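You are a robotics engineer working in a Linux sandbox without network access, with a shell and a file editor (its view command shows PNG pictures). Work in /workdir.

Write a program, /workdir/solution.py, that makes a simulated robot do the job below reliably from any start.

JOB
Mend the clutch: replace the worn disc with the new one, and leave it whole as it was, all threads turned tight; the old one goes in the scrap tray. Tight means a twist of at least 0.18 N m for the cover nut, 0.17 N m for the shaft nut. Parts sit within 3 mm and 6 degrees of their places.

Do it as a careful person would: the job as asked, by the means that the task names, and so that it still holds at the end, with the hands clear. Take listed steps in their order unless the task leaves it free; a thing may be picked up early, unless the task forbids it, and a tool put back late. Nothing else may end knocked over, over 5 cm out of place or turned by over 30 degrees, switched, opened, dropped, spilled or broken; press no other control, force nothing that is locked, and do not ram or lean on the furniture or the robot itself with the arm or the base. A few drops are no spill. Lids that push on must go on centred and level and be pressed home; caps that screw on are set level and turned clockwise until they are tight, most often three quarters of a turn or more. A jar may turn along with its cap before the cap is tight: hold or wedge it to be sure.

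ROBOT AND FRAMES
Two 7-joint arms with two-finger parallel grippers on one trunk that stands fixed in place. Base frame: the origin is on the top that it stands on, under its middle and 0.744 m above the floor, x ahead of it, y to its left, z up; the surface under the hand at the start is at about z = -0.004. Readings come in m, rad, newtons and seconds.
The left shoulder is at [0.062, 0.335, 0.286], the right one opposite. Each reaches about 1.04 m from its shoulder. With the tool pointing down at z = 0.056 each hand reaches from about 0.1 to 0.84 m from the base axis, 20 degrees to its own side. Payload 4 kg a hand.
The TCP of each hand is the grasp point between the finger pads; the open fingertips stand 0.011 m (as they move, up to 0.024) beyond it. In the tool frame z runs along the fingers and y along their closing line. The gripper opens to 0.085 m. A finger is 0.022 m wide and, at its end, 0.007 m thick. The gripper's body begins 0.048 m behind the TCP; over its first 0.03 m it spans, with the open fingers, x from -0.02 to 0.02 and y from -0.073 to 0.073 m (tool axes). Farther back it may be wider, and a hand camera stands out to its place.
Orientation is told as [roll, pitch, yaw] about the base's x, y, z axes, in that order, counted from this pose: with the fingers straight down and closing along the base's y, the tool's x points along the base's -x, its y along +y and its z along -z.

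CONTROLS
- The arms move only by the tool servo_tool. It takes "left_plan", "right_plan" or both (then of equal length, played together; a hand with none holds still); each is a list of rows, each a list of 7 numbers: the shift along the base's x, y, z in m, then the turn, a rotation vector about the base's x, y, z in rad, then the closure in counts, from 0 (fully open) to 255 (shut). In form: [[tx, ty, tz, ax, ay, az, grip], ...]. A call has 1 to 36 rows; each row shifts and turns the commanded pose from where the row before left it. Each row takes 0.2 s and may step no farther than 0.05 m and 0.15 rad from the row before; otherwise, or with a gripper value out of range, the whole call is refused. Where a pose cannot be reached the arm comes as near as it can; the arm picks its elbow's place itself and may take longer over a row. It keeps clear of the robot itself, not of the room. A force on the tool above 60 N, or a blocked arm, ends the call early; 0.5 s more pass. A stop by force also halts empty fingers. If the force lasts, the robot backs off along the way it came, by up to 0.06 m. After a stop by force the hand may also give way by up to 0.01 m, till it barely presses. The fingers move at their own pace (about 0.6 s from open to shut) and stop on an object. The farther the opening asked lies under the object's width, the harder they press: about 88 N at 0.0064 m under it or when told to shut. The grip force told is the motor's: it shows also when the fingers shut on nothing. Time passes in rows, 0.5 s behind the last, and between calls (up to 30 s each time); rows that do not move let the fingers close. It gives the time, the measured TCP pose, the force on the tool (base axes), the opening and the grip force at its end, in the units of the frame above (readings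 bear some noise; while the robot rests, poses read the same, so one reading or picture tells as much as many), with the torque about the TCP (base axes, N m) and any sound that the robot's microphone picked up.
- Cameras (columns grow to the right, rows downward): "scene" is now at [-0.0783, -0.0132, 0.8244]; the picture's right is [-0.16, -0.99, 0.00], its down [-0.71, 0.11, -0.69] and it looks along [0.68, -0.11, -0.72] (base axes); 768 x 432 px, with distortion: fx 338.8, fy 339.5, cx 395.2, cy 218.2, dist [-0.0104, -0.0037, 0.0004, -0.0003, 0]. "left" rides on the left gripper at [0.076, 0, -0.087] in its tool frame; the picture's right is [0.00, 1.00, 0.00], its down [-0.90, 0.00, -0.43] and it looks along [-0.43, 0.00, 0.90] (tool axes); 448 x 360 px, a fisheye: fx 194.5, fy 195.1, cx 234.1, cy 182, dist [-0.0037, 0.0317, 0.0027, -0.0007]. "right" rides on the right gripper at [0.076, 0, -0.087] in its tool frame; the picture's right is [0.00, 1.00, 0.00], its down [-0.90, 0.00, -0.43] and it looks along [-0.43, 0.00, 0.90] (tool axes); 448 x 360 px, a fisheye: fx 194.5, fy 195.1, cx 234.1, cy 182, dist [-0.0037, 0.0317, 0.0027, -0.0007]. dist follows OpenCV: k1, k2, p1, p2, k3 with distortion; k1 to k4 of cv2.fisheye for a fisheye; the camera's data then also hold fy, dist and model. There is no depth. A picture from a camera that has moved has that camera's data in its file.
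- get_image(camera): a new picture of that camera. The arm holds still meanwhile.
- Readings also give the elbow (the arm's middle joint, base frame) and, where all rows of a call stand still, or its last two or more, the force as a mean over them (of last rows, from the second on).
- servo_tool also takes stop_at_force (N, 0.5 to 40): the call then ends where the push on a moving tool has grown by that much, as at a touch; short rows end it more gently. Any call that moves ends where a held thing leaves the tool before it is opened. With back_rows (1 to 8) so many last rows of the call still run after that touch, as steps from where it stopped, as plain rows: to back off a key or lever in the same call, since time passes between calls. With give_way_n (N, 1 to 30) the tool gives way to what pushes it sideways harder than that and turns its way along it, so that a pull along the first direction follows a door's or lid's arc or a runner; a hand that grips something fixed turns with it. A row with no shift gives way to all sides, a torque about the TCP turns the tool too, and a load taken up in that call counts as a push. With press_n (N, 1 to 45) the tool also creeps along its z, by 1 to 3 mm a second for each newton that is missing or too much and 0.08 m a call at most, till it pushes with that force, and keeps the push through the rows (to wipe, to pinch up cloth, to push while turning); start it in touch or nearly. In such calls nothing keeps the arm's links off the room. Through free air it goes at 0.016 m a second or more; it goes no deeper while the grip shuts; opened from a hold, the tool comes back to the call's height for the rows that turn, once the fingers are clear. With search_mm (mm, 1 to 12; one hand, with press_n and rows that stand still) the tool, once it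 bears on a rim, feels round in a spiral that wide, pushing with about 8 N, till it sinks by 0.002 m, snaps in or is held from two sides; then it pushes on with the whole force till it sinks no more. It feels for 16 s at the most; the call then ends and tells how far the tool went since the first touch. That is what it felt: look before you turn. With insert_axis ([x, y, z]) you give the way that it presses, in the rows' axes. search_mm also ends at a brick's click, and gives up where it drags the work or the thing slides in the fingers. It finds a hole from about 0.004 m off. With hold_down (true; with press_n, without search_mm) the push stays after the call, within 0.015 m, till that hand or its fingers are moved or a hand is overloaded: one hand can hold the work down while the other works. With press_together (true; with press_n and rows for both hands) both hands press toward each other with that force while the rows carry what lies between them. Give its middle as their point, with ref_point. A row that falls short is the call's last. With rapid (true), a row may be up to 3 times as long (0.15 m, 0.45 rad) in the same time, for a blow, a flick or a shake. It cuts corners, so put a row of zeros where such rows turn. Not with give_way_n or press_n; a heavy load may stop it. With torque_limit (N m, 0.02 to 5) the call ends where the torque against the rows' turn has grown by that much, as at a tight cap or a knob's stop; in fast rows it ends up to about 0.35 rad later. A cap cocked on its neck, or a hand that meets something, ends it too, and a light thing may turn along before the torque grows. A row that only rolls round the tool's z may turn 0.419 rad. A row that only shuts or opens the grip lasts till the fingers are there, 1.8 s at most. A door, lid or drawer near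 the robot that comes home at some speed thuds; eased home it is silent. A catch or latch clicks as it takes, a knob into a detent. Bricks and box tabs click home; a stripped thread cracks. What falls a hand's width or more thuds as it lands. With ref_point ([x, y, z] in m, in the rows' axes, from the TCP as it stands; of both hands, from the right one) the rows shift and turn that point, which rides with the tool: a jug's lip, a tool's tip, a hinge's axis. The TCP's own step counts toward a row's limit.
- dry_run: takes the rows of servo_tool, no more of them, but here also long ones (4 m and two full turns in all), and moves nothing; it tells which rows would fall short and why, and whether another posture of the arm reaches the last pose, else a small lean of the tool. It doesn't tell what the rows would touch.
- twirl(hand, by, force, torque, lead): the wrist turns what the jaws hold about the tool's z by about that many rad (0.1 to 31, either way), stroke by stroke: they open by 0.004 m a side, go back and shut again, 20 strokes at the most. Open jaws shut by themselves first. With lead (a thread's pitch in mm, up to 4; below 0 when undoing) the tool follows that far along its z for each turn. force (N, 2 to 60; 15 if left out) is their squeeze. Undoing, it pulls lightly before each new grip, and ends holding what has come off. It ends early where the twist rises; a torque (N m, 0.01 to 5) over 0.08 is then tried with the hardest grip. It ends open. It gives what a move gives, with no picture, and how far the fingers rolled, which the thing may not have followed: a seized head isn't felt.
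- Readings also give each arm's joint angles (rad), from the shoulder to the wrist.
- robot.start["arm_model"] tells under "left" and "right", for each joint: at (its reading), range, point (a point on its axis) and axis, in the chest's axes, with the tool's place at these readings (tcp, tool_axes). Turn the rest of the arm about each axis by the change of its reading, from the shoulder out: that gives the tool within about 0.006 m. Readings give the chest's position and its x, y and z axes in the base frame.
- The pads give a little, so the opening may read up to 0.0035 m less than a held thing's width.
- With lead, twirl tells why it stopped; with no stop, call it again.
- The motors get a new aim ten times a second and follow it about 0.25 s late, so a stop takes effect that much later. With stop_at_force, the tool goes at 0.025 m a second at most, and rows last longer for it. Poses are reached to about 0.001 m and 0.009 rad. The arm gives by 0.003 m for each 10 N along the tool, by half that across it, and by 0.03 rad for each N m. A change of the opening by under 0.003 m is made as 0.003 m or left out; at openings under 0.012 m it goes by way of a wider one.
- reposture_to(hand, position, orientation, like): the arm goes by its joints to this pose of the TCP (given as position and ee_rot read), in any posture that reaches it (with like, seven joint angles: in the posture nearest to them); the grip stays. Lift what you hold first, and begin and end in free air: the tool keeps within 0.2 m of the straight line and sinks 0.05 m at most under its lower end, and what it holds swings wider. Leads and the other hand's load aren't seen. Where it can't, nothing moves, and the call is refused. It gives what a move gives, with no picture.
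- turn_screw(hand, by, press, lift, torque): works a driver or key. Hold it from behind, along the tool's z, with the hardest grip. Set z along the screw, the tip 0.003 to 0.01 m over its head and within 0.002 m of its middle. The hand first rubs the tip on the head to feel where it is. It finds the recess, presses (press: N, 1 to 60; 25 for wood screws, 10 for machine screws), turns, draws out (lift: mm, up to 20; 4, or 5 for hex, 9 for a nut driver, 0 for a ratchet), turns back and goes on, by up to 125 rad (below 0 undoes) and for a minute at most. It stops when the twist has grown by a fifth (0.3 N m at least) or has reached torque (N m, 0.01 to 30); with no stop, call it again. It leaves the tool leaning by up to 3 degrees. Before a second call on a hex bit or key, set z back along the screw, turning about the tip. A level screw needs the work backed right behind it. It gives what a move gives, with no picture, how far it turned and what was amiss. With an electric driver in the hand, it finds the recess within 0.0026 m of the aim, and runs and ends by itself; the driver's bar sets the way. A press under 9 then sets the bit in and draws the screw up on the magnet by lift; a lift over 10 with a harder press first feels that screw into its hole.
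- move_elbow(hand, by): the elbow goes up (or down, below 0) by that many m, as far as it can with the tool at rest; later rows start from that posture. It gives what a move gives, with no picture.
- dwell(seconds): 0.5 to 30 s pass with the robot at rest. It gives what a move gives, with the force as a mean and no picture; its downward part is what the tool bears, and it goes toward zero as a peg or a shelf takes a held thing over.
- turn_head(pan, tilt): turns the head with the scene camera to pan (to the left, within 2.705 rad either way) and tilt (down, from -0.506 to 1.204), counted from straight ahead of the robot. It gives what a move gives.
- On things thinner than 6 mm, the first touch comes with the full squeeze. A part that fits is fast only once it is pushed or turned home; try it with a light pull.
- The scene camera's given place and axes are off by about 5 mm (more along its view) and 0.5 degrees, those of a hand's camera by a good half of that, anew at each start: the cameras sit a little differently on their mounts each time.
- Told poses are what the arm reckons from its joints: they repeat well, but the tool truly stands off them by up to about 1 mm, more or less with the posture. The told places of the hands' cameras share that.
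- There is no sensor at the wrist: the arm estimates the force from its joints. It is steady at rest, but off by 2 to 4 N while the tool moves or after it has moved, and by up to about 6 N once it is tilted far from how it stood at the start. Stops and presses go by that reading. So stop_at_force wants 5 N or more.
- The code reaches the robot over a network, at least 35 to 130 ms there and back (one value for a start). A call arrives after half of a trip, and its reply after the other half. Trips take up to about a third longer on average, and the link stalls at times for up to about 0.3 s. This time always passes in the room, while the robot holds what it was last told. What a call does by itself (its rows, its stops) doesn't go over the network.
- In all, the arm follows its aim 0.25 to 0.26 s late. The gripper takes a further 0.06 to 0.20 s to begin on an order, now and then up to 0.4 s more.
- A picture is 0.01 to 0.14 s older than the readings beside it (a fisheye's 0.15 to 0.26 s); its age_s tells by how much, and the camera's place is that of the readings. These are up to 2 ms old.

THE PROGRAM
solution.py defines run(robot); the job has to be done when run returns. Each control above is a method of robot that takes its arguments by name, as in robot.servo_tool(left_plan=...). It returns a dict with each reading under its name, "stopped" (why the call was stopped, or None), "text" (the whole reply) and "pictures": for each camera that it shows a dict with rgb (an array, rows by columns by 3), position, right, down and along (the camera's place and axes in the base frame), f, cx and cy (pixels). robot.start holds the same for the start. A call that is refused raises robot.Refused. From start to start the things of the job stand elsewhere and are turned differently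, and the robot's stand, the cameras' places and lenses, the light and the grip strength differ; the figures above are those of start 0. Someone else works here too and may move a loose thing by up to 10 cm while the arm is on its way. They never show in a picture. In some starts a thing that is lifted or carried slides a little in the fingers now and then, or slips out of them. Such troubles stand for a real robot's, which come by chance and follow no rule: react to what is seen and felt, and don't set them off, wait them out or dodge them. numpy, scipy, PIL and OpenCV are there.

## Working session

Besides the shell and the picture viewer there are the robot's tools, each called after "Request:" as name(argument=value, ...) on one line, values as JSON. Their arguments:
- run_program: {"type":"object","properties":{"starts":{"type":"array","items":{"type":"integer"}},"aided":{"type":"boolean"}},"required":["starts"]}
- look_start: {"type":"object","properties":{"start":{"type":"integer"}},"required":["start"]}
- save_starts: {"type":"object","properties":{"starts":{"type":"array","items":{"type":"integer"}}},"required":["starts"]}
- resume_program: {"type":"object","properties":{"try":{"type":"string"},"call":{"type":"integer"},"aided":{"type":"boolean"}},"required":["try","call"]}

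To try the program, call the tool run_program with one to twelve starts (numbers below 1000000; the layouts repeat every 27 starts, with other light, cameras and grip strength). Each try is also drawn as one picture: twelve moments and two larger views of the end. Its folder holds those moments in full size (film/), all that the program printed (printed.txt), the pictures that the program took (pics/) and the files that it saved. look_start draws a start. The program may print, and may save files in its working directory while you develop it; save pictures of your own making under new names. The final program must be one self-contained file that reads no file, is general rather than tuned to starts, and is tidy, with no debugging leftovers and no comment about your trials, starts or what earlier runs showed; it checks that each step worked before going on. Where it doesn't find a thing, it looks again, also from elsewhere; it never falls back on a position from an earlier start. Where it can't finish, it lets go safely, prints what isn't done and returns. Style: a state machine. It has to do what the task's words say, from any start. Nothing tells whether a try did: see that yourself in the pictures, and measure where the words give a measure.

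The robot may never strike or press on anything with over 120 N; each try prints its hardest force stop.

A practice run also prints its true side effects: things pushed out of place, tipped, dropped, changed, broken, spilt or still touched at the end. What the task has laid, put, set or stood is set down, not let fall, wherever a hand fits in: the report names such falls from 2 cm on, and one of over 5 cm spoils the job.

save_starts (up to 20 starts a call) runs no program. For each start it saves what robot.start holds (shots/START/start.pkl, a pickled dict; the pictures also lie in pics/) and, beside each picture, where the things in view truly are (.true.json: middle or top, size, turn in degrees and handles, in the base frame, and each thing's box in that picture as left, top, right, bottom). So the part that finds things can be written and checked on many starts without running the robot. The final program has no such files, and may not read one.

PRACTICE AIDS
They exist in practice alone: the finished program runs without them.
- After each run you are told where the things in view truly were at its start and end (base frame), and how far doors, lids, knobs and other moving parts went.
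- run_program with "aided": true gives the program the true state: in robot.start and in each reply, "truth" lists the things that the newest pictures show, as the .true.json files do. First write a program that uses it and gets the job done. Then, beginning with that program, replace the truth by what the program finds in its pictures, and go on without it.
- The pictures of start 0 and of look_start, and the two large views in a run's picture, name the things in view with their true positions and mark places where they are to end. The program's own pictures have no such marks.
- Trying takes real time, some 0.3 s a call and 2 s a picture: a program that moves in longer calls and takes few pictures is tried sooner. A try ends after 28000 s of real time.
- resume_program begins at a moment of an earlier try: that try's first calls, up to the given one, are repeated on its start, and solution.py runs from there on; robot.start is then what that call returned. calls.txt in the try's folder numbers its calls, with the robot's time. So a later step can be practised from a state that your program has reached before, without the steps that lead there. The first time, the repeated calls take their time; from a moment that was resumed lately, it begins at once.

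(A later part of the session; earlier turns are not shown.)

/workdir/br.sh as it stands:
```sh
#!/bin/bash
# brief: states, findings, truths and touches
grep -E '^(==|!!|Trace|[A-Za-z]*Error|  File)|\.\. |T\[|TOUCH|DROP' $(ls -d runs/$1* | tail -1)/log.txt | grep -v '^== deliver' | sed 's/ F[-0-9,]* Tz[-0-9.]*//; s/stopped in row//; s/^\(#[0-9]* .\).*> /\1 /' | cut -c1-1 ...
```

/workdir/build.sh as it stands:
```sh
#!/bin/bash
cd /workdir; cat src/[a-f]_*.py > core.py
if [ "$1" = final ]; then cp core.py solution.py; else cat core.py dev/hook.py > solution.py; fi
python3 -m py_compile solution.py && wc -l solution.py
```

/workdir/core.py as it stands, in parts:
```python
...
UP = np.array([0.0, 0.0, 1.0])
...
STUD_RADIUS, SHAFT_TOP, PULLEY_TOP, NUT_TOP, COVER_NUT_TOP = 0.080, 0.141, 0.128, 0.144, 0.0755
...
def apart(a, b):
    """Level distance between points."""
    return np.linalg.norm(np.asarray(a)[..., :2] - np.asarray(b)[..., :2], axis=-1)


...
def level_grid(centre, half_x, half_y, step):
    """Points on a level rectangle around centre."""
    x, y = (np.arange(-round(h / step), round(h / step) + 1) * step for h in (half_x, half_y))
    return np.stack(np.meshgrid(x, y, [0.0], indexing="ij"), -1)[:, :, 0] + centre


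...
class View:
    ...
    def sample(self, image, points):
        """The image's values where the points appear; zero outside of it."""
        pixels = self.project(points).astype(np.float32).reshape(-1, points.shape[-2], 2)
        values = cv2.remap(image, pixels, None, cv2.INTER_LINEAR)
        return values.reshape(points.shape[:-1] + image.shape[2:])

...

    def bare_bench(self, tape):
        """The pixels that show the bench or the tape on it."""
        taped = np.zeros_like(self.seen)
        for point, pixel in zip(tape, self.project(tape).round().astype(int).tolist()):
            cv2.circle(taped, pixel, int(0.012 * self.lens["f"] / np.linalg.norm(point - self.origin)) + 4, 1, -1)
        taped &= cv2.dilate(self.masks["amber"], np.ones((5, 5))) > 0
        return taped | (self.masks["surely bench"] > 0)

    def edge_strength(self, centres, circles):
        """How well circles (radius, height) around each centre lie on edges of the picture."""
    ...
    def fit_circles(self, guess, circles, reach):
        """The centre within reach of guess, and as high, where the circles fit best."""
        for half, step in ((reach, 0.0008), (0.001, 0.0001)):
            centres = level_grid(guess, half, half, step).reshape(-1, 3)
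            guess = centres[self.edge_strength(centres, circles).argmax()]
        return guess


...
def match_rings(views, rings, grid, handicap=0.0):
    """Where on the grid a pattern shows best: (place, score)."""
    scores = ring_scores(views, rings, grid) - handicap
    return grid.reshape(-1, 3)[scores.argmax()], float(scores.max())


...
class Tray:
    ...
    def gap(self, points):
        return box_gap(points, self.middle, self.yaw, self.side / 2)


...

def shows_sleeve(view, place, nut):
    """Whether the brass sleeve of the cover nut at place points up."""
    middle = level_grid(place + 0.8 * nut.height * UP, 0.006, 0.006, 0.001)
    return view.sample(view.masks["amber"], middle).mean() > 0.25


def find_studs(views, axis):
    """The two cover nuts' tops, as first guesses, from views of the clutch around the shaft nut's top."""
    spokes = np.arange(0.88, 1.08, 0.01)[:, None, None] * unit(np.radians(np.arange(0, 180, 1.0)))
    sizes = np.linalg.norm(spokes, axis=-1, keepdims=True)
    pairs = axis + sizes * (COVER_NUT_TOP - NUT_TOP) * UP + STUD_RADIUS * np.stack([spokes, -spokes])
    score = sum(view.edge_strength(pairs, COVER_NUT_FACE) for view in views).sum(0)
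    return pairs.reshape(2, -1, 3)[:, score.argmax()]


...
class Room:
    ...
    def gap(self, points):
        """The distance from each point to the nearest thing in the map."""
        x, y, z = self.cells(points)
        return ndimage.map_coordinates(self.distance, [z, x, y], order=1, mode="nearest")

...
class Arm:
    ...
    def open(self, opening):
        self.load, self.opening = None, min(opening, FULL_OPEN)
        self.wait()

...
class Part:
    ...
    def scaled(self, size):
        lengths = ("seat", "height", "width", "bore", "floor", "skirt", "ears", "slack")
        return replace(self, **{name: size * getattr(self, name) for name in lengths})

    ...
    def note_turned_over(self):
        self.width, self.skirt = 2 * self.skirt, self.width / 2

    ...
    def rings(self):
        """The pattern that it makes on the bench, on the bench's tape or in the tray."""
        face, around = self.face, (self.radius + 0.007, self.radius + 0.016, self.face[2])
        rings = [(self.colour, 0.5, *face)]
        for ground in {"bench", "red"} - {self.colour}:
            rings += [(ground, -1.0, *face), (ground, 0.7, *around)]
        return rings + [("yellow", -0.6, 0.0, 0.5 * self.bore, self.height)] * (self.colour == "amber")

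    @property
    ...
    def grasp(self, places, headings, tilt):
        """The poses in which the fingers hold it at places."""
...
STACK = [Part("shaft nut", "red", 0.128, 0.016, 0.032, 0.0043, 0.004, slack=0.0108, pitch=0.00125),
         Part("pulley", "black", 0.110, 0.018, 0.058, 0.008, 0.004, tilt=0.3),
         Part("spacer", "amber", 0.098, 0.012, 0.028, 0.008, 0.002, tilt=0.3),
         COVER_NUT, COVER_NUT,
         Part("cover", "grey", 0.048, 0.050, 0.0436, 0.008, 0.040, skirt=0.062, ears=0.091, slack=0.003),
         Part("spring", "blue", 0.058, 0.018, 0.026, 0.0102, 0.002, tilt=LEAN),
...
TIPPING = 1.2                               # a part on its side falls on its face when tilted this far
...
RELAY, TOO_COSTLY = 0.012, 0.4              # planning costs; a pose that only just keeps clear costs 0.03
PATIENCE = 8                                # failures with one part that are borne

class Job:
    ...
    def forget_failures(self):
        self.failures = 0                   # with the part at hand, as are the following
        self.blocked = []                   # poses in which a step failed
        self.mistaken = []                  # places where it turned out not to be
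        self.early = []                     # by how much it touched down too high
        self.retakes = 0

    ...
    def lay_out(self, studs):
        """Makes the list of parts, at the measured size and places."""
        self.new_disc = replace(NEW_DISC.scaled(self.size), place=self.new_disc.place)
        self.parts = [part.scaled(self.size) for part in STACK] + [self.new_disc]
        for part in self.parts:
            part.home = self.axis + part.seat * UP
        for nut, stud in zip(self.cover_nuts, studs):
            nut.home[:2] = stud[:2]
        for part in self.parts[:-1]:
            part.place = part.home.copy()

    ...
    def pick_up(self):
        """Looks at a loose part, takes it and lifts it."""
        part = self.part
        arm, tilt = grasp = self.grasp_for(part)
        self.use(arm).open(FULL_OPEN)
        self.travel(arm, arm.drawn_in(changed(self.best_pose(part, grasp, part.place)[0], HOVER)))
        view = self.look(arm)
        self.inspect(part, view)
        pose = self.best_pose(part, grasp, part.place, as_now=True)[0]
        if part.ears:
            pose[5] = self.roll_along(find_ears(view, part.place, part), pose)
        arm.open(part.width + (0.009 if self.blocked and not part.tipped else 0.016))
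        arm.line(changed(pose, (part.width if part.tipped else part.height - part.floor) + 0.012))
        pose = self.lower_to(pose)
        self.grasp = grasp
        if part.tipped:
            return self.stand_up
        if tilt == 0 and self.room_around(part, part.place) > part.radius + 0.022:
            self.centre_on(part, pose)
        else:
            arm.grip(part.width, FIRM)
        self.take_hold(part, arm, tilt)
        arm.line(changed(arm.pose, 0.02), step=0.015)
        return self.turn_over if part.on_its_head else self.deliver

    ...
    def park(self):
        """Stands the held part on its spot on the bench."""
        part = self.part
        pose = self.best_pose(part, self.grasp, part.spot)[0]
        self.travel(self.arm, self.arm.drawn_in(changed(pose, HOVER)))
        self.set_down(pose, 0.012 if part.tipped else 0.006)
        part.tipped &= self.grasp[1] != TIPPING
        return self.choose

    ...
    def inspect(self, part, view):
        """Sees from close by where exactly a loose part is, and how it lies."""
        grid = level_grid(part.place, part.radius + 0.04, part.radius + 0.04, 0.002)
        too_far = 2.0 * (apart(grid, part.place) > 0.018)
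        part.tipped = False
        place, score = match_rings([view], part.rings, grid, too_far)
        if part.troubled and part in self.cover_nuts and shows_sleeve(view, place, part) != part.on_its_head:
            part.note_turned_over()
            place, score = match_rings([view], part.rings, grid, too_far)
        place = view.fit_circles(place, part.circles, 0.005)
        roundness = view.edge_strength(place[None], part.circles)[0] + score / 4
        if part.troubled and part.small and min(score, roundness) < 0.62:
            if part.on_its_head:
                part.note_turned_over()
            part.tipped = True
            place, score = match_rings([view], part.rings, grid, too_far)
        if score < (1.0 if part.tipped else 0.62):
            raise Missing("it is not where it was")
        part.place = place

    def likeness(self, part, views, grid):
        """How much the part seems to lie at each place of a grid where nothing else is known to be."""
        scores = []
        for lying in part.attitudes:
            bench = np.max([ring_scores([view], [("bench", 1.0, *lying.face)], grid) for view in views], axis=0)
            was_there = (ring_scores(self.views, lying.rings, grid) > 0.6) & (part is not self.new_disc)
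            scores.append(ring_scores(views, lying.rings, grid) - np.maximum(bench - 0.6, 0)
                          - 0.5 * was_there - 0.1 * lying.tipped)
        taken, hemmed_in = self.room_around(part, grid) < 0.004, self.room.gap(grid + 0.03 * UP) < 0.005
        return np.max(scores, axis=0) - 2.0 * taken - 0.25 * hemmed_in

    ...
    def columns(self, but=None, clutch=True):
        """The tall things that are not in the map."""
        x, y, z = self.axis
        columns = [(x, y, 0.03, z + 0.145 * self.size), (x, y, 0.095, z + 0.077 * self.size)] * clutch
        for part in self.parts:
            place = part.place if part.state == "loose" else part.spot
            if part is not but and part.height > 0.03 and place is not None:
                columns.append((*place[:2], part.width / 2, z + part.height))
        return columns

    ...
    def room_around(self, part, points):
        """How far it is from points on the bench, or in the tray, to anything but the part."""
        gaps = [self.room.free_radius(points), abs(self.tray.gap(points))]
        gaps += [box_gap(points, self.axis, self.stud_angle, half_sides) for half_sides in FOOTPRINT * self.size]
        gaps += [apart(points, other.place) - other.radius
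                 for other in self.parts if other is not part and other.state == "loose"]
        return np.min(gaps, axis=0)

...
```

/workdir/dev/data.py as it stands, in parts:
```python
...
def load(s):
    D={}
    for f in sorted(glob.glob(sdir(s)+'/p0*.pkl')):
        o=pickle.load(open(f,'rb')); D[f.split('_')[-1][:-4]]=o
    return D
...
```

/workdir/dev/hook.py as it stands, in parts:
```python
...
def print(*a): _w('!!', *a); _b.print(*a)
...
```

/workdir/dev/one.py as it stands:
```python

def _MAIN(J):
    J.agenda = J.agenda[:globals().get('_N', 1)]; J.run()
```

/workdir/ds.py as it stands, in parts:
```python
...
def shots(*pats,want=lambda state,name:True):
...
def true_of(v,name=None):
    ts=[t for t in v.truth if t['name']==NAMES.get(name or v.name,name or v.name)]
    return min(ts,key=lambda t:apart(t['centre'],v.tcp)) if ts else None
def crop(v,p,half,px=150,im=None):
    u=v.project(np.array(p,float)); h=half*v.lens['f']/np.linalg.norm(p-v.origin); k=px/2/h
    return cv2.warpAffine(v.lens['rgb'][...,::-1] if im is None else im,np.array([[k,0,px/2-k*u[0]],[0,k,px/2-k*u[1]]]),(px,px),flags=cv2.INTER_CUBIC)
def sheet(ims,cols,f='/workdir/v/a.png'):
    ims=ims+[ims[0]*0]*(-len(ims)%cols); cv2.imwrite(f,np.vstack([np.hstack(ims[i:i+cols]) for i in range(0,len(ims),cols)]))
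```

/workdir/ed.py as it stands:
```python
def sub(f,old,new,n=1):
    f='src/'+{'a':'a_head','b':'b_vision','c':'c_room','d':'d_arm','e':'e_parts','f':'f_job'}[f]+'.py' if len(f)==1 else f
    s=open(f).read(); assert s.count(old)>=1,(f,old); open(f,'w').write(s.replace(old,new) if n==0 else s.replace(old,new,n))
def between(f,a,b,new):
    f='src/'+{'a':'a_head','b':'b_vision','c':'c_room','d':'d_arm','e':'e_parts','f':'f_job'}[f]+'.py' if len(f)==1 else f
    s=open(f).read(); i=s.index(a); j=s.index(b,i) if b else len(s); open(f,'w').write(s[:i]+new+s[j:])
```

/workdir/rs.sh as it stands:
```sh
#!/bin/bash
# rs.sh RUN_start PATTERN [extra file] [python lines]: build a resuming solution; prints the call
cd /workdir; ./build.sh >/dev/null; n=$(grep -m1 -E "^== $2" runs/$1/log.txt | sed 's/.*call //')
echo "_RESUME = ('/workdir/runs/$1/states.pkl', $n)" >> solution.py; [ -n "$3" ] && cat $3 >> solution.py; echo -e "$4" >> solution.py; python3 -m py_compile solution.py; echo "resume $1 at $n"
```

View /workdir/v/a.png

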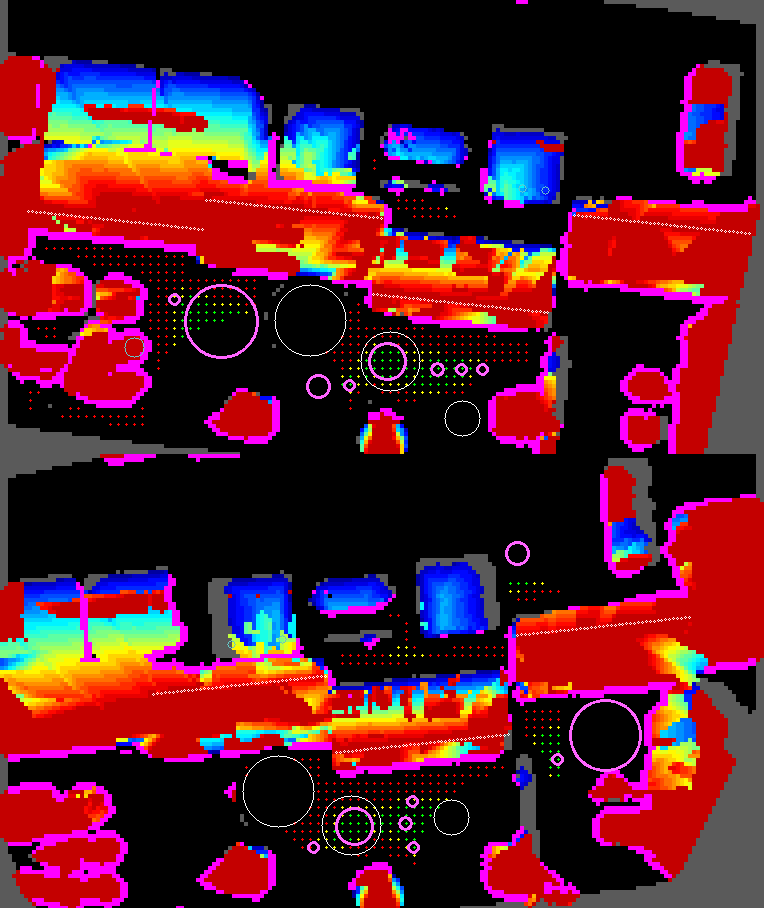

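```bash
cd /workdir && python3 - <<'EOF'
exec(open('ds.py').read())
ims=[]
for run,name,after,p in [('109','shaft nut',135,(.756,-.396,0.005)),('114','spring',351,(.747,-.059,0)),('125','cover',331,(.887,-.341,.02)),('126','shaft nut',201,(.694,-.379,.08)),('129','cover nut',632,(.308,.324,.06))]:
    vs=[v for v in shots('032_start'+run,want=lambda s,n:s in('pick_up','search') and n==name) if v.call>after]
    p=np.array(p); a=min([v for v in vs if v.state=='search'][:8],key=lambda v:apart(v.origin,p)); b=min([v for v in vs if v.state=='pick_up'],key=lambda v:apart(v.origin,p))
    ims+=[crop(a,p,.11,220),crop(b,p if apart(b.tcp,p)<.1 else b.tcp*[1,1,0],.09,220)]
sheet(ims[::2]+ims[1::2],5)
EOF
./br.sh 032_start129 1 2000 | sed -n '/^#63[0-9]/,$p' | cut -c1-140 | head -36;  ./br.sh 032_start114 1 2000 | sed -n '/slipped/,$p' | cut -c1-100 | head -24
```

```text
!! park spring: it slipped out of the fingers
== recover spring t=683 call 351
#352 r [872.3 -200.9 212.9] w43.6 g0 T[748 -60 -10] y150 t90
#353 r [871.7 -201.0 243.2] w43.6 g0 T[747 -59 -10] y150 t90
== search spring t=686 call 354
#364 r [794.5 -150.3 360.5] w85.1 g0 T[747 -59 -10] y150 t90
== pick_up spring t=702 call 367
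  .. match_rings [747.3 -59.6 -5.9] 1.04
  .. inspect [749.9 -58.6 -5.9] edge 0.42
#376 r [748.5 -59.8 22.2] w28.7 g57 T[748 -60 -10] y151 t90
!! pick_up spring: the fingers did not find it
== recover spring t=716 call 377
== search spring t=719 call 380
== pick_up spring t=743 call 397
  .. match_rings [747.9 -61.6 -5.9] 0.99
  .. inspect [749.3 -59.1 -5.9] edge 0.43
!! pick_up spring: the fingers did not find it
== recover spring t=757 call 407
== search spring t=760 call 410
== pick_up spring t=807 call 438
  .. match_rings [747.3 -61.1 -5.9] 1.01
  .. inspect [749.6 -58.9 -5.9] edge 0.43
!! pick_up spring: the fingers did not find it
== recover spring t=833 call 450
```

View /workdir/v/a.png

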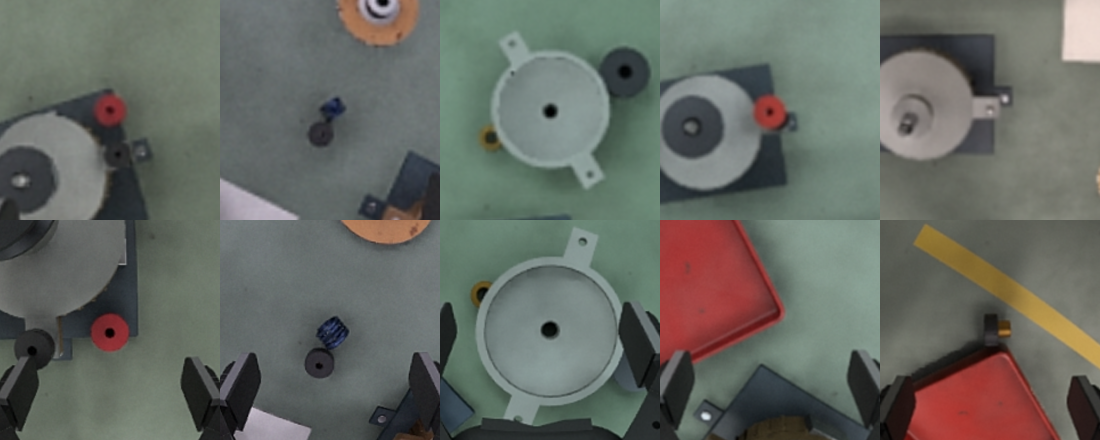

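```bash
cd /workdir; sed -n '/^#632/,$p' runs/032_start129/log.txt | grep -E '^(==|!!)|\.\. ' | cut -c1-90 | tr '\n' ';' | cut -c1-1500; echo; grep -B7 -A1 -E 'too early|could not go on' runs/032_start129/log.txt | grep '^#' | sed 's/ F[-0-9,]* Tz[-0-9.]*//' | cut -c1-130
```

```text
!! park cover nut: it slipped out of the fingers;== recover cover nut t=958 call 633;== take_off cover nut t=961 call 636;!! take_off cover nut: the fingers did not find it;== recover cover nut t=974 call 644;== search cover nut t=977 call 647;== pick_up cover nut t=1014 call 677;!! pick_up cover nut: it is out of reach;== recover cover nut t=1014 call 677;== search cover nut t=1017 call 679;== pick_up cover nut t=1051 call 705;!! pick_up cover nut: it is out of reach;== recover cover nut t=1051 call 705;== search cover nut t=1055 call 707;== pick_up cover nut t=1101 call 742;!! pick_up cover nut: it is out of reach;== recover cover nut t=1101 call 742;== search cover nut t=1105 call 744;== pick_up cover nut t=1141 call 775;!! pick_up cover nut: it is out of reach;== recover cover nut t=1141 call 775;== search cover nut t=1145 call 777;== pick_up cover nut t=1183 call 807;  .. match_rings [197.6 -183.7 -1.1] 0.83;  .. match_rings [195.6 -181.7 -1.1] 0.83;  .. match_rings [197.6 -177.7 -1.1] 1.17;  .. inspect [197.6 -177.7 -1.1] edge 0.35 TIPPED;== stand_up cover nut t=1200 call 816;== retake cover nut t=1208 call 821;  .. parking_spot ('cover nut', '[220.0 280.0]');== park cover nut t=1208 call 821;!! park cover nut: it touches down too early;== recover cover nut t=1228 call 829;== retake cover nut t=1229 call 831;  .. parking_spot ('cover nut', '[220.0 -280.0]');== park cover nut t=1229 call 831;!! park cover nut: the left arm could not go on;== recover cover nut t=1244 call

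#823 l z304.7 > [197.3 -178.2 349.2] w25.6 g71
#824 l [20.1 443.2 0.4] r3.74 > [218.4 265.5 349.9] w25.6 g70
#825 l move_elbow> [218.4 265.5 349.9] w25.6 g71
#826 l z-275.0 > [217.6 265.2 74.7] w25.6 g71
#827 l move_elbow> [217.5 265.2 75.0] w25.6 g71
#828 l z-26.9 > [217.8 265.6 48.2] w25.6 g71
#829 l z-40.0 stop_a=6> [218.0 265.5 36.1] w25.6 g71 stopped in row 5: TOUCH
#832 l move_elbow> [217.8 264.8 65.9] w25.6 g71
#833 l z283.8 > [217.5 266.6 350.3] w25.6 g71
#834 l move_elbow> [217.7 266.2 349.9] w25.6 g71
#835 l [2.6 -530.9 -0.2] r-2.99 > [220.4 -264.9 349.6] w25.6 g71
#836 l move_elbow> [220.7 -264.9 349.6] w25.6 g71
#837 l z-274.8 > [221.5 -265.3 140.7] w25.6 g70 stopped in row 7: the arm was blocked (upper arm on something outside) {'hardest p
#840 l move_elbow> [221.5 -265.1 170.6] w25.6 g70 {'hardest press of base, trunk or arm so far': '34 N', 'stops so far': 1}
#841 l [-79.7 60.0 0.0] r-0.11 > [141.2 -204.3 171.1] w25.6 g70 {'hardest press of base, trunk or arm so far': '34 N', 'stops so f
#842 l move_elbow> [141.8 -205.0 170.7] w25.6 g71 {'hardest press of base, trunk or arm so far': '34 N', 'stops so far': 1}
#843 l z-95.9 > [150.4 -205.0 147.6] w25.6 g70 stopped in row 3: the arm was blocked (upper arm on something outside) {'hardest pr
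```

```bash
cd /workdir && python3 - <<'EOF'
import pickle,numpy as np
S=pickle.load(open('runs/032_start129/states.pkl','rb')); print(np.round(pickle.loads(S[807])[0]['mistaken'],2).tolist())
exec(open('ds.py').read())
import collections
R=collections.defaultdict(list)
for v in shots('023','024','025','026','027','028','030','032',want=lambda s,n:s=='pick_up' and n in('spring','spacer','shaft nut','cover nut')):
    if v.opening<.08: continue
    t=true_of(v)
    if not t or apart(t['centre'],v.tcp)>.025: continue
    part=[p for p in STACK if p.name==v.name][0].scaled(v.size); tilt=t.get('tilt') or 0
    if tilt>150 and v.name=='cover nut': part.note_turned_over()
    p0=np.array([*t['centre'][:2],v.axis[2]]); grid=level_grid(p0,.055,.055,.002)
    place,score=match_rings([v],part.rings,grid,2.*(apart(grid,p0)>.018)); place=v.fit_circles(place,part.circles,.005)
    e=v.edge_strength(place[None],part.circles)[0]
    f=v.sample(v.masks[part.colour],level_grid(place+part.height/2*UP,.003,.003,.001)).mean()
    R[v.name,'side' if 30<tilt<150 else 'flat'].append((score,e,f))
for k,x in sorted(R.items()): x=np.array(x); print(k,len(x),'min',x.min(0).round(2),'max',x.max(0).round(2))
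EOF
```

```text
[[0.31, 0.32, -0.0], [0.12, 0.32, -0.0], [0.12, 0.34, -0.0], [0.12, 0.34, -0.0], [0.12, 0.32, -0.0]]
('cover nut', 'flat') 35 min [0.83 0.53 0.  ] max [1.2  0.64 1.  ]
('cover nut', 'side') 8 min [0.77 0.29 0.04] max [1.06 0.41 0.91]
('shaft nut', 'flat') 19 min [0.86 0.52 0.08] max [1.2  0.61 1.  ]
('spacer', 'flat') 18 min [0.95 0.45 0.01] max [1.2  0.55 1.  ]
('spacer', 'side') 2 min [0.28 0.24 1.  ] max [0.31 0.31 1.  ]
('spring', 'flat') 22 min [0.92 0.44 0.  ] max [1.2  0.54 0.  ]
('spring', 'side') 6 min [0.56 0.34 1.  ] max [1.03 0.43 1.  ]
```

```bash
cd /workdir && python3 - <<'EOF'
exec(open('ed.py').read())
between('b','def shows_sleeve','def find_studs','''def lies_flat(view, place, part):
    """Whether a small part at place lies on a face: one sees through a thin ring, and others look round."""
    if part.bore > 0.7 * part.radius:
        return view.share(part.colour, place + 0.5 * part.height * UP, 0.003) < 0.5
    return view.edge_strength(place[None], part.circles)[0] > 0.43


def shows_sleeve(view, place, nut):
    """Whether the brass sleeve of the cover nut at place points up."""
    return view.share("amber", place + 0.8 * nut.height * UP, 0.006) > 0.25


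''')
sub('b','''    def bare_bench(''','''    def share(self, colour, middle, half_side):
        """How much of a small level square has a colour."""
        return self.sample(self.masks[colour], level_grid(middle, half_side, half_side, 0.001)).mean()

    def bare_bench(''')
between('f','''        roundness = view''','''            if part.on_its_head:''','''        if part.troubled and part.small and not (score > 0.62 and lies_flat(view, place, part)):
''')
between('f','''        x, y, z = self.axis
        columns =''','''        for part in self.parts:
            place = part.place if''','''        z, columns = self.axis[2], []
        if clutch:
            shapes = [(self.axis, 0.03, NUT_TOP), (self.axis, 0.066, COVER_NUT_TOP)]
            shapes += [(nut.home, 0.02, COVER_NUT_TOP) for nut in self.cover_nuts]
            columns += [(*place[:2], radius, z + top * self.size) for place, radius, top in shapes]
''')
sub('f','PATIENCE = 8 ','PATIENCE = 12')
EOF
./br.sh 032_start116 1 2000 | sed -n '/fit spacer: it slipped/,$p' | cut -c1-100 | head -44;  ./br.sh 032_start116 1 2000 | sed -n '/park pulley: it slipped/,$p' | cut -c1-100 | head -14
```

```text
!! fit spacer: it slipped out of the fingers
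== recover spacer t=1247 call 702
== search spacer t=1250 call 705
== pick_up spacer t=1291 call 734
  .. route (0.027, 'right', 0.3, None)
  .. match_rings [777.5 -393.2 -2.5] 0.24
  .. match_rings [781.5 -403.2 -2.5] 0.99
!! pick_up spacer: it is not where it was
== recover spacer t=1305 call 739
== search spacer t=1307 call 741
== pick_up spacer t=1355 call 774
  .. match_rings [607.5 -578.2 -2.5] -0.21
  .. match_rings [619.5 -582.2 -2.5] 0.00
!! pick_up spacer: it is not where it was
== recover spacer t=1364 call 779
== search spacer t=1366 call 781
== pick_up spacer t=1400 call 806
  .. match_rings [770.5 -415.2 -2.5] 0.32
  .. match_rings [782.5 -405.2 -2.5] 1.14
  .. inspect [782.5 -405.2 -2.5] edge 0.28 TIPPED
== stand_up spacer t=1414 call 814
#815 r [781.8 -405.8 25.0] w11.6 g41 T[773 -407 -6] y10 t90
#816 r [781.8 -405.8 24.9] w41.6 g0 T[774 -406 -5] y11 t90
#817 r [782.4 -405.7 25.1] w41.6 g0 T[774 -405 -6] y7 t90
#818 r [782.5 -405.9 24.7] w25.2 g76 T[781 -403 -6] y9 t90
#819 r [782.0 -405.7 44.2] w25.2 g76 T[781 -403 14] y9 t90
== retake spacer t=1422 call 819
  .. parking_spot ('spacer', '[800.0 -600.0]')
== park spacer t=1422 call 819
#820 r [773.9 -404.6 98.5] w25.2 g76 T[773 -402 68] y9 t90
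#821 r [787.9 -591.7 98.7] w25.2 g76 T[797 -598 78] y-22 t158
#823 r [788.0 -591.1 73.5] w25.2 g75 T[797 -597 53] y-22 t158
#825 r [787.7 -591.3 47.7] w25.2 g76 T[797 -597 27] y-22 t158
#826 r [788.5 -591.9 17.6] w25.2 g76 T[797 -598 -3] y-22 t159  9: TOUCH
#827 r [788.6 -591.8 17.6] w39.6 g0 T[797 -597 -4] y-24 t180
== pick_up spacer t=1440 call 829
  .. route (0.0, 'right', 0.3, None)
  .. match_rings [797.3 -595.3 -2.5] 0.95
  .. inspect [797.9 -597.9 -2.5] edge 0.48
  .. seen_in_hand [-5.4 -0.3 28.2] offset [-5.2 -0.1 28.3]
#841 r [793.1 -596.4 43.2] w25.6 g60 T[796 -597 13] y-24 t180
  .. route (0.0, 'right', 0.3, None)
== fit spacer t=1453 call 841
#842 r [793.5 -597.3 194.5] w25.6 g60 T[796 -598 165] y-24 t180
!! park pulley: it slipped out of the fingers
== recover pulley t=259 call 143
== search pulley t=262 call 146
== pick_up pulley t=272 call 155
#158 r [772.8 -319.6 79.3] w84.8 g0 T[771 -322 -4] y81 t0
#159 r [772.3 -319.6 78.6] w84.8 g0 T[805 -392 -4] y87 t0
  .. match_rings [775.4 -327.4 -2.5] -0.30
!! pick_up pulley: it is not where it was
== recover pulley t=279 call 160
== search pulley t=282 call 162
== pick_up pulley t=291 call 171
  .. match_rings [804.4 -393.4 -2.5] 1.20
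  .. inspect [806.0 -392.9 -2.5] edge 0.57
  .. seen_in_hand [-4.5 0.3 25.1] offset [-4.0 -0.0 25.3]
```

```bash
cd /workdir && python3 - <<'EOF'
exec(open('ed.py').read())
sub('e','''        return rings + [("yellow", -0.6, 0.0, 0.5 * self.bore, self.height)] * (self.colour == "amber")
''','''        if self.colour == "amber" and not self.tipped:
            rings.append(("yellow", -0.6, 0.0, 0.5 * self.bore, self.height))
        return rings
''')
sub('f','(1.0 if part.tipped else 0.62)','(0.9 if part.tipped else 0.62)')
sub('f','''        taken, hemmed_in = self.room_around(part, grid) < 0.004, self.room.gap(grid + 0.03 * UP) < 0.005
''','''        taken = (self.room_around(part, grid) < 0.004) | (self.tray.gap(grid) < 0.008) & (part.colour == "red")
        hemmed_in = self.room.gap(grid + 0.03 * UP) < 0.005
''')
EOF
./rs.sh 032_start109 'search shaft nut' dev/one.py
```

```text
resume 032_start109 at 139
```

Request:
resume_program(try="032_start109", call=139, aided=true)

```text
start 109: the program ran to its end; ended at 506 s after 204 calls; force stops 0; side effects: none; picture: runs/033_start109/film.png
truly, at the start (base frame, m): clutch cover middle [0.703, -0.328, 0.06], turned 95.0 degrees; belt pulley middle [0.703, -0.328, 0.103], turned 95.0 degrees; cover nut middle [0.71, -0.402, 0.053], turned 95.0 degrees; cover nut middle [0.696, -0.254, 0.055], turned -33.0 degrees; shaft nut middle [0.703, -0.328, 0.12], turned 95.0 degrees; leaflet middle [0.527, 0.027, 0.131], turned -85.0 degrees; button fly sample middle [0.247, -0.599, 0.013], turned -85.0 degrees; zip sample middle [0.253, -0.659, 0.014], turned -85.0 degrees; sample rest middle [0.254, -0.678, 0.001], turned -85.0 degrees; pocket sample middle [0.214, -0.741, 0.013],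 turned -85.0 degrees; waistband patch middle [0.315, -0.731, 0.013], turned -85.0 degrees; felt washer middle [0.287, 0.065, 0.012], turned -85.0 degrees; felt washer middle [0.281, 0.129, 0.012], turned -85.0 degrees; beehive spring middle [0.273, -0.448, 0.01], turned -85.0 degrees; seat bush middle [0.21, -0.454, 0.006], turned -85.0 degrees; tension nut middle [0.336, -0.442, 0.009], turned -85.0 degrees
truly, at the end (base frame, m): clutch cover middle [0.703, -0.328, 0.06], turned 95.0 degrees; belt pulley middle [0.703, -0.328, 0.103], turned 87.0 degrees; cover nut middle [0.71, -0.402, 0.053], turned 96.0 degrees; cover nut middle [0.696, -0.254, 0.055], turned -33.0 degrees; shaft nut middle [0.703, -0.642, 0.0], turned -116.0 degrees; scrap tray top [0.827, -0.071, -0.004], turned 144.0 degrees; leaflet middle [0.28, 0.927, 0.131], turned -85.0 degrees; leaflet middle [0.492, -0.861, 0.131], turned -85.0 degrees; waistband patch middle [0.315, -0.731, 0.013], turned -85.0 degrees; pocket sample middle [0.214, -0.741, 0.013], turned -85.0 degrees; zip sample middle [0.253, -0.659, 0.014], turned -85.0 degrees; trims board middle [0.279, -0.952, 0.01], turned -85.0 degrees; sample rest middle [0.254, -0.678, 0.001], turned -85.0 degrees
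pick_up shaft nut: the fingers did not find it
pick_up shaft nut: the fingers did not find it
pick_up shaft nut: the right arm could not go on
recover shaft nut: the right arm could not go on
pick_up shaft nut: the fingers did not find it
pick_up shaft nut: the fingers did not find it
The new disc is in, the nuts are tight and the worn disc lies in the scrap tray.
```

```bash
cd /workdir && ./br.sh 033 2 40 | cut -c1-100; ./rs.sh 032_start114 'search spring' dev/one.py
```

```text
== search shaft nut t=0 call 139
#140 r [696.7 -595.0 214.7] w85.2 g0 T[756 -396 0] y-92 t0
== pick_up shaft nut t=288 call 164
  .. match_rings [758.1 -395.7 -7.8] 0.87
  .. inspect [753.5 -394.9 -7.8] edge 0.56
#172 r [753.2 -395.4 39.7] w46.4 g0  4: TOUCH
!! pick_up shaft nut: the fingers did not find it
== recover shaft nut t=302 call 175
== search shaft nut t=305 call 178
== pick_up shaft nut t=330 call 199
  .. match_rings [758.5 -396.9 -7.8] 0.85
  .. inspect [753.5 -394.7 -7.8] edge 0.55
#207 r [753.3 -394.5 40.1] w39.2 g0  4: TOUCH
!! pick_up shaft nut: the fingers did not find it
== recover shaft nut t=343 call 210
== search shaft nut t=346 call 213
== pick_up shaft nut t=369 call 234
  .. match_rings [757.5 -396.7 -7.8] 0.84
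  .. inspect [753.1 -396.4 -7.8] edge 0.57
!! pick_up shaft nut: the right arm could not go on
== recover shaft nut t=380 call 242
!! recover shaft nut: the right arm could not go on
== recover shaft nut t=383 call 244
== pick_up shaft nut t=386 call 246
  .. match_rings [759.1 -396.4 -7.8] 0.86
  .. inspect [754.0 -395.3 -7.8] edge 0.57
#254 r [753.3 -395.3 40.1] w39.2 g0  4: TOUCH
!! pick_up shaft nut: the fingers did not find it
== recover shaft nut t=397 call 257
== search shaft nut t=400 call 260
== pick_up shaft nut t=422 call 281
  .. match_rings [757.0 -397.3 -7.8] 0.88
  .. inspect [754.3 -394.9 -7.8] edge 0.56
#290 r [756.6 -393.0 50.2] w38.8 g0  3: TOUCH
!! pick_up shaft nut: the fingers did not find it
== recover shaft nut t=438 call 293
== search shaft nut t=442 call 296
== pick_up shaft nut t=471 call 321
  .. match_rings [758.3 -395.9 -7.8] 0.84
resume 032_start114 at 354
```

Request:
resume_program(try="032_start114", call=354, aided=true)

```text
start 114: the program ran to its end; ended at 742 s after 34 calls; force stops 0; side effects: none; picture: runs/034_start114/film.png
truly, at the start (base frame, m): new disc middle [0.868, -0.058, 0.005], turned 128.0 degrees; clutch cover middle [0.677, -0.23, 0.062], turned 90.0 degrees; belt pulley middle [0.677, -0.23, 0.105], turned 90.0 degrees; cover nut middle [0.677, -0.304, 0.056], turned -80.0 degrees; cover nut middle [0.677, -0.156, 0.056], turned 97.0 degrees; shaft nut middle [0.677, -0.23, 0.122], turned 157.0 degrees; leaflet middle [0.463, -0.3, 0.133], turned 90.0 degrees; leaflet middle [0.536, 0.14, 0.133], turned -90.0 degrees; tension nut middle [0.298, -0.245, 0.011], turned -90.0 degrees; tension nut middle [0.298, -0.184, 0.011], turned -90.0 degrees; tension nut middle [0.298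, -0.306, 0.011], turned -90.0 degrees; beehive spring middle [0.237, -0.245, 0.013], turned -90.0 degrees; beehive spring middle [0.237, -0.184, 0.013], turned -90.0 degrees; beehive spring middle [0.237, -0.307, 0.013], turned -90.0 degrees; felt washer middle [0.293, 0.209, 0.012], turned -90.0 degrees; spring board middle [0.237, -0.245, -0.001], turned -90.0 degrees
truly, at the end (base frame, m): new disc middle [0.868, -0.058, 0.005], turned 128.0 degrees; clutch cover middle [0.721, -0.42, 0.018], turned 83.0 degrees; spacer collar middle [0.84, -0.381, 0.0], turned 77.0 degrees; belt pulley middle [0.84, -0.301, 0.003], turned 68.0 degrees; cover nut middle [0.72, -0.06, 0.004], turned 134.0 degrees; cover nut middle [0.72, -0.56, 0.004], turned -4.0 degrees; shaft nut middle [0.64, -0.52, 0.002], turned -79.0 degrees; worn disc middle [0.677, -0.23, 0.038], turned 90.0 degrees; leaflet middle [0.416, -0.74, 0.133], turned -90.0 degrees; leaflet middle [0.408, 0.62, 0.133], turned 90.0 degrees; leaflet middle [0.375, 1.06, 0.133], turned -90.0 degrees; trims board middle [0.195, -0.81, 0.013], turned -90.0 degrees
The new disc is in, the nuts are tight and the worn disc lies in the scrap tray.
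```

```bash
cd /workdir && ./br.sh 034 2 50 | cut -c1-100
```

```text
== search spring t=0 call 354
#364 r [795.2 -150.8 360.9] w85.1 g0 T[747 -59 -10] y150 t90
== pick_up spring t=704 call 367
  .. match_rings [747.3 -59.6 -5.9] 0.96
  .. match_rings [753.3 -59.6 -5.9] 1.15
  .. inspect [753.3 -59.6 -5.9] edge 0.41 TIPPED
== stand_up spring t=716 call 375
#376 r [749.4 -61.0 22.5] w28.4 g58 T[749 -62 -10] y151 t90
#377 r [749.1 -60.8 42.4] w28.4 g58 T[748 -62 10] y151 t90
== retake spring t=719 call 377
  .. parking_spot ('spring', '[620.0 -580.0]')
== park spring t=719 call 377
#378 r [748.8 -61.1 150.5] w28.4 g58 T[748 -62 118] y151 t90
#379 r [620.0 -579.7 150.0] w28.4 g58 T[619 -585 118] y-148 t102
#380 r [620.1 -579.9 149.9] w28.4 g58 T[619 -585 118] y-148 t103
#381 r [619.9 -580.2 75.4] w28.4 g58 T[619 -586 43] y-148 t103
#382 r [620.0 -580.2 48.0] w28.4 g58 T[618 -586 16] y-148 t103
#383 r [620.4 -580.6 23.1] w28.4 g58 T[619 -586 -9] y-148 t102  8: TOUCH
#384 r [620.4 -580.6 23.0] w38.0 g0 T[609 -597 -6] y-153 t90
#385 r [620.0 -580.1 53.2] w38.0 g0 T[607 -598 -7] y27 t90
== finish spring t=734 call 386
!! The new disc is in, the nuts are tight and the worn disc lies in the scrap tray.
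```

```bash
cd /workdir && python3 - <<'EOF'
exec(open('ed.py').read())
sub('f','''        part.tipped &= self.grasp[1] != TIPPING
''','''        if part.tipped:
            part.state, part.tipped = "found", self.grasp[1] != TIPPING
''')
sub('f','''        """Stands the held part on its spot on the bench."""''','''        """Stands the held part on its spot on the bench. One that lay on its side is then looked at again."""''')
EOF
cat off.py | head -20; python3 - <<'EOF'
import pickle,numpy as np
S=pickle.load(open('runs/033_start109/states.pkl','rb')); ks=sorted(k for k in S if isinstance(k,int))
d,arms,*_=pickle.loads(S[ks[-2]]); print(np.round(d['blocked'],3)); print(arms[1]['pose'].round(3))
EOF
grep -B3 'could not go on' runs/033_start109/log.txt | cut -c1-200 | head -4
```

```text
"""restore a Job offline: J=job('020_start50',384); draw(J)"""
import os,pickle,re
os.chdir('/tmp'); exec(open('/workdir/core.py').read()); _h=open('/workdir/dev/hook.py').read(); import pickle as _pk
exec(_h[_h.index('def _restore'):_h.index('_room_init =')]); os.chdir('/workdir')
def job(run,call=None):
    class R: pass
    S=pickle.load(open(f'runs/{run}/states.pkl','rb'))
    if isinstance(call,str): call=int(re.search(r'^== %s.* call (\d+)'%call,open(f'runs/{run}/log.txt').read(),re.M)[1])
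    r=R(); r.start={h+k:[0,0,0] for h in('left','right') for k in('_position','_ee_rot')}; J=Job(r); _restore(J,f'runs/{run}/states.pkl',call or min(k for k in S if isinstance(k,int))); return J
def draw(J,marks=(),k=4):
    R=J.room; im=np.dstack([255-np.clip(R.top*800,0,255)]*3).astype(np.uint8); im[(R.bare>0)&(R.top==0)]=(170,220,170); im[(R.bare>.045)]=(120,200,120)
    im=cv2.resize(im[::-1,::-1],None,fx=k,fy=k,interpolation=0); px=lambda p:(int((.95-p[1])*100*k+k/2),int((1.15-p[0])*100*k+k/2))
    for p,r,c in [(J.axis,.09,(0,0,0)),(J.tray.middle,.5*J.tray.side,(0,0,255))]+[(p.place,p.extent,(255,0,0)) for p in J.parts if p.state=='loose']+list(marks): cv2.circle(im,px(p),int(r*100*k),c,1 if r>.008 else -1)
    return im
[[ 0.752 -0.394  0.041 -0.61   0.2    0.   ]
 [ 0.752 -0.394  0.042 -0.61   0.2    0.   ]
 [ 0.756 -0.401  0.055  0.167  0.2   -0.011]
 [ 0.752 -0.398  0.075  0.167  0.2    0.004]
 [ 0.753 -0.394  0.042 -0.611  0.2    0.   ]
 [ 0.752 -0.392  0.052 -0.959  0.3    0.   ]]
[ 0.753 -0.394  0.04  -0.085  0.    -0.262]
  .. inspect [753.1 -396.4 -7.8] edge 0.57
#240 r > [763.7 -407.0 76.5] F1,-0,0 Tz0.12 w38.8 g0
#241 r [-12.6 10.4 -32.3] r0.01 > [756.8 -401.1 55.3] F8,-7,12 Tz-0.19 w38.8 g1
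!! pick_up shaft nut: the right arm could not go on
```

```bash
cd /workdir && ls && cat build.sh all.sh && wc -l src/*.py && cat src/a_head.py
```

```text
__pycache__
all.sh
br.sh
build.sh
clr.py
core.py
dev
drops.py
ds.py
ed.py
elb.py
elb2.py
ev.py
ev1.py
lg.sh
lst.py
mock.py
mont.py
moved.py
off.py
ov.py
pics
rmap.py
rs.sh
runs
shots
slide.py
solution.py
src
src_017
src_023
src_031
start0
t1.py
t2.py
t20.py
t21.py
t3.py
t30.py
t4.py
t5.py
t6.py
t7.py
t8.py
truth.pkl
tw.py
tw2.py
tx.py
v
why.py
#!/bin/bash
cd /workdir; cat src/[a-f]_*.py > core.py
if [ "$1" = final ]; then cp core.py solution.py; else cat core.py dev/hook.py > solution.py; fi
python3 -m py_compile solution.py && wc -l solution.py
./build.sh >/dev/null; (python3 mock.py $(seq 0 13) > /tmp/a.txt 2>&1 & python3 mock.py $(seq 14 26) > /tmp/b.txt 2>&1; wait) ; cat /tmp/a.txt /tmp/b.txt | uniq -c | cut -c6-260
   81 src/a_head.py
  236 src/b_vision.py
   72 src/c_room.py
  279 src/d_arm.py
  104 src/e_parts.py
  847 src/f_job.py
 1619 total
"""Mend the clutch: swap its worn disc for the new one and put it together again.

A state machine (class Job) surveys the bench, measures the clutch by sight and touch, takes it
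apart, lays the worn disc in the scrap tray, fits the new one, builds the clutch up again and
turns its three nuts tight. Units are m, rad and N; places are in the robot's base frame.
"""
from dataclasses import dataclass, replace
from functools import partial

import cv2
import numpy as np
from scipy import ndimage
from scipy.optimize import least_squares
from scipy.spatial.transform import Rotation

UP = np.array([0.0, 0.0, 1.0])

# The robot.
SHOULDERS = {"left": np.array([0.062, 0.335, 0.286]), "right": np.array([0.062, -0.335, 0.286])}
UPPER_ARM, FOREARM, WRIST_TO_TCP = 0.4208, 0.3143, 0.3095
REACH = (0.255, 0.726)          # from the shoulder to the wrist
WRIST_BEND = 1.98               # greatest angle between forearm and tool
ROLL = 2.9                      # greatest roll of the tool, either way
FULL_OPEN, FINGER_WIDTH = 0.085, 0.022
LIGHT, FIRM, HARD = 0.005, 0.008, 0.012         # how far under a part's width the fingers are told to shut
BODY = [(0.0, 0.0, 0.05, 1.0), (0.06, 0.33, 0.073, 0.35), (0.06, -0.33, 0.073, 0.35)]      # trunk and shoulders

# The clutch at its nominal size, heights above the bench; its true size is measured.
STUD_RADIUS, SHAFT_TOP, PULLEY_TOP, NUT_TOP, COVER_NUT_TOP = 0.080, 0.141, 0.128, 0.144, 0.0755
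FOOTPRINT = np.array([(0.082, 0.072), (0.104, 0.01)])       # half sides of its plate and of its lugs
LEAN = 0.47                     # tilt of the tool that lets the shaft pass beside the palm
THREAD = 8 * 2 * np.pi          # no nut needs more turning than this
TIGHT, WELL_TIGHT = 0.18, 0.35  # the twist that the job asks, and the one aimed at, as the reading is coarse

# The bench.
CLUTTER_TOP = 0.28              # the bench is mapped up to this height
SAFE_HEIGHT = 0.42              # of a hand that passes over everything
GOOD_CLEARANCE = 0.03


class Trouble(Exception):
    """A step did not work."""


def unit(angle):
    """Level unit vectors at the given angles."""
    angle = np.asarray(angle, float)
    return np.stack([np.cos(angle), np.sin(angle), np.zeros_like(angle)], -1)


def apart(a, b):
    """Level distance between points."""
    return np.linalg.norm(np.asarray(a)[..., :2] - np.asarray(b)[..., :2], axis=-1)


def box_gap(points, middle, yaw, half_sides):
    """Level distance from the edge of a rectangle, negative inside."""
    outside = abs((points - middle) @ Rotation.from_rotvec(yaw * UP).as_matrix())[..., :2] - half_sides
    return np.linalg.norm(np.maximum(outside, 0), axis=-1) + np.minimum(outside.max(-1), 0)


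def column_gap(points, columns):
    """Distance from the nearest of some upright cylinders (x, y, radius, top), negative inside."""
    gap = np.inf
    for x, y, radius, top in columns:
        beside, above = apart(points, (x, y)) - radius, points[..., 2] - top
        outside = np.hypot(np.maximum(beside, 0), np.maximum(above, 0))
        gap = np.minimum(gap, outside + np.minimum(np.maximum(beside, above), 0))
    return gap


def level_grid(centre, half_x, half_y, step):
    """Points on a level rectangle around centre."""
    x, y = (np.arange(-round(h / step), round(h / step) + 1) * step for h in (half_x, half_y))
    return np.stack(np.meshgrid(x, y, [0.0], indexing="ij"), -1)[:, :, 0] + centre


def finger_tip(opening):
    """How far the finger tips stand beyond the TCP."""
    return np.sqrt(0.0575 ** 2 - (0.037 - (FULL_OPEN - opening) / 2) ** 2) - 0.033
```

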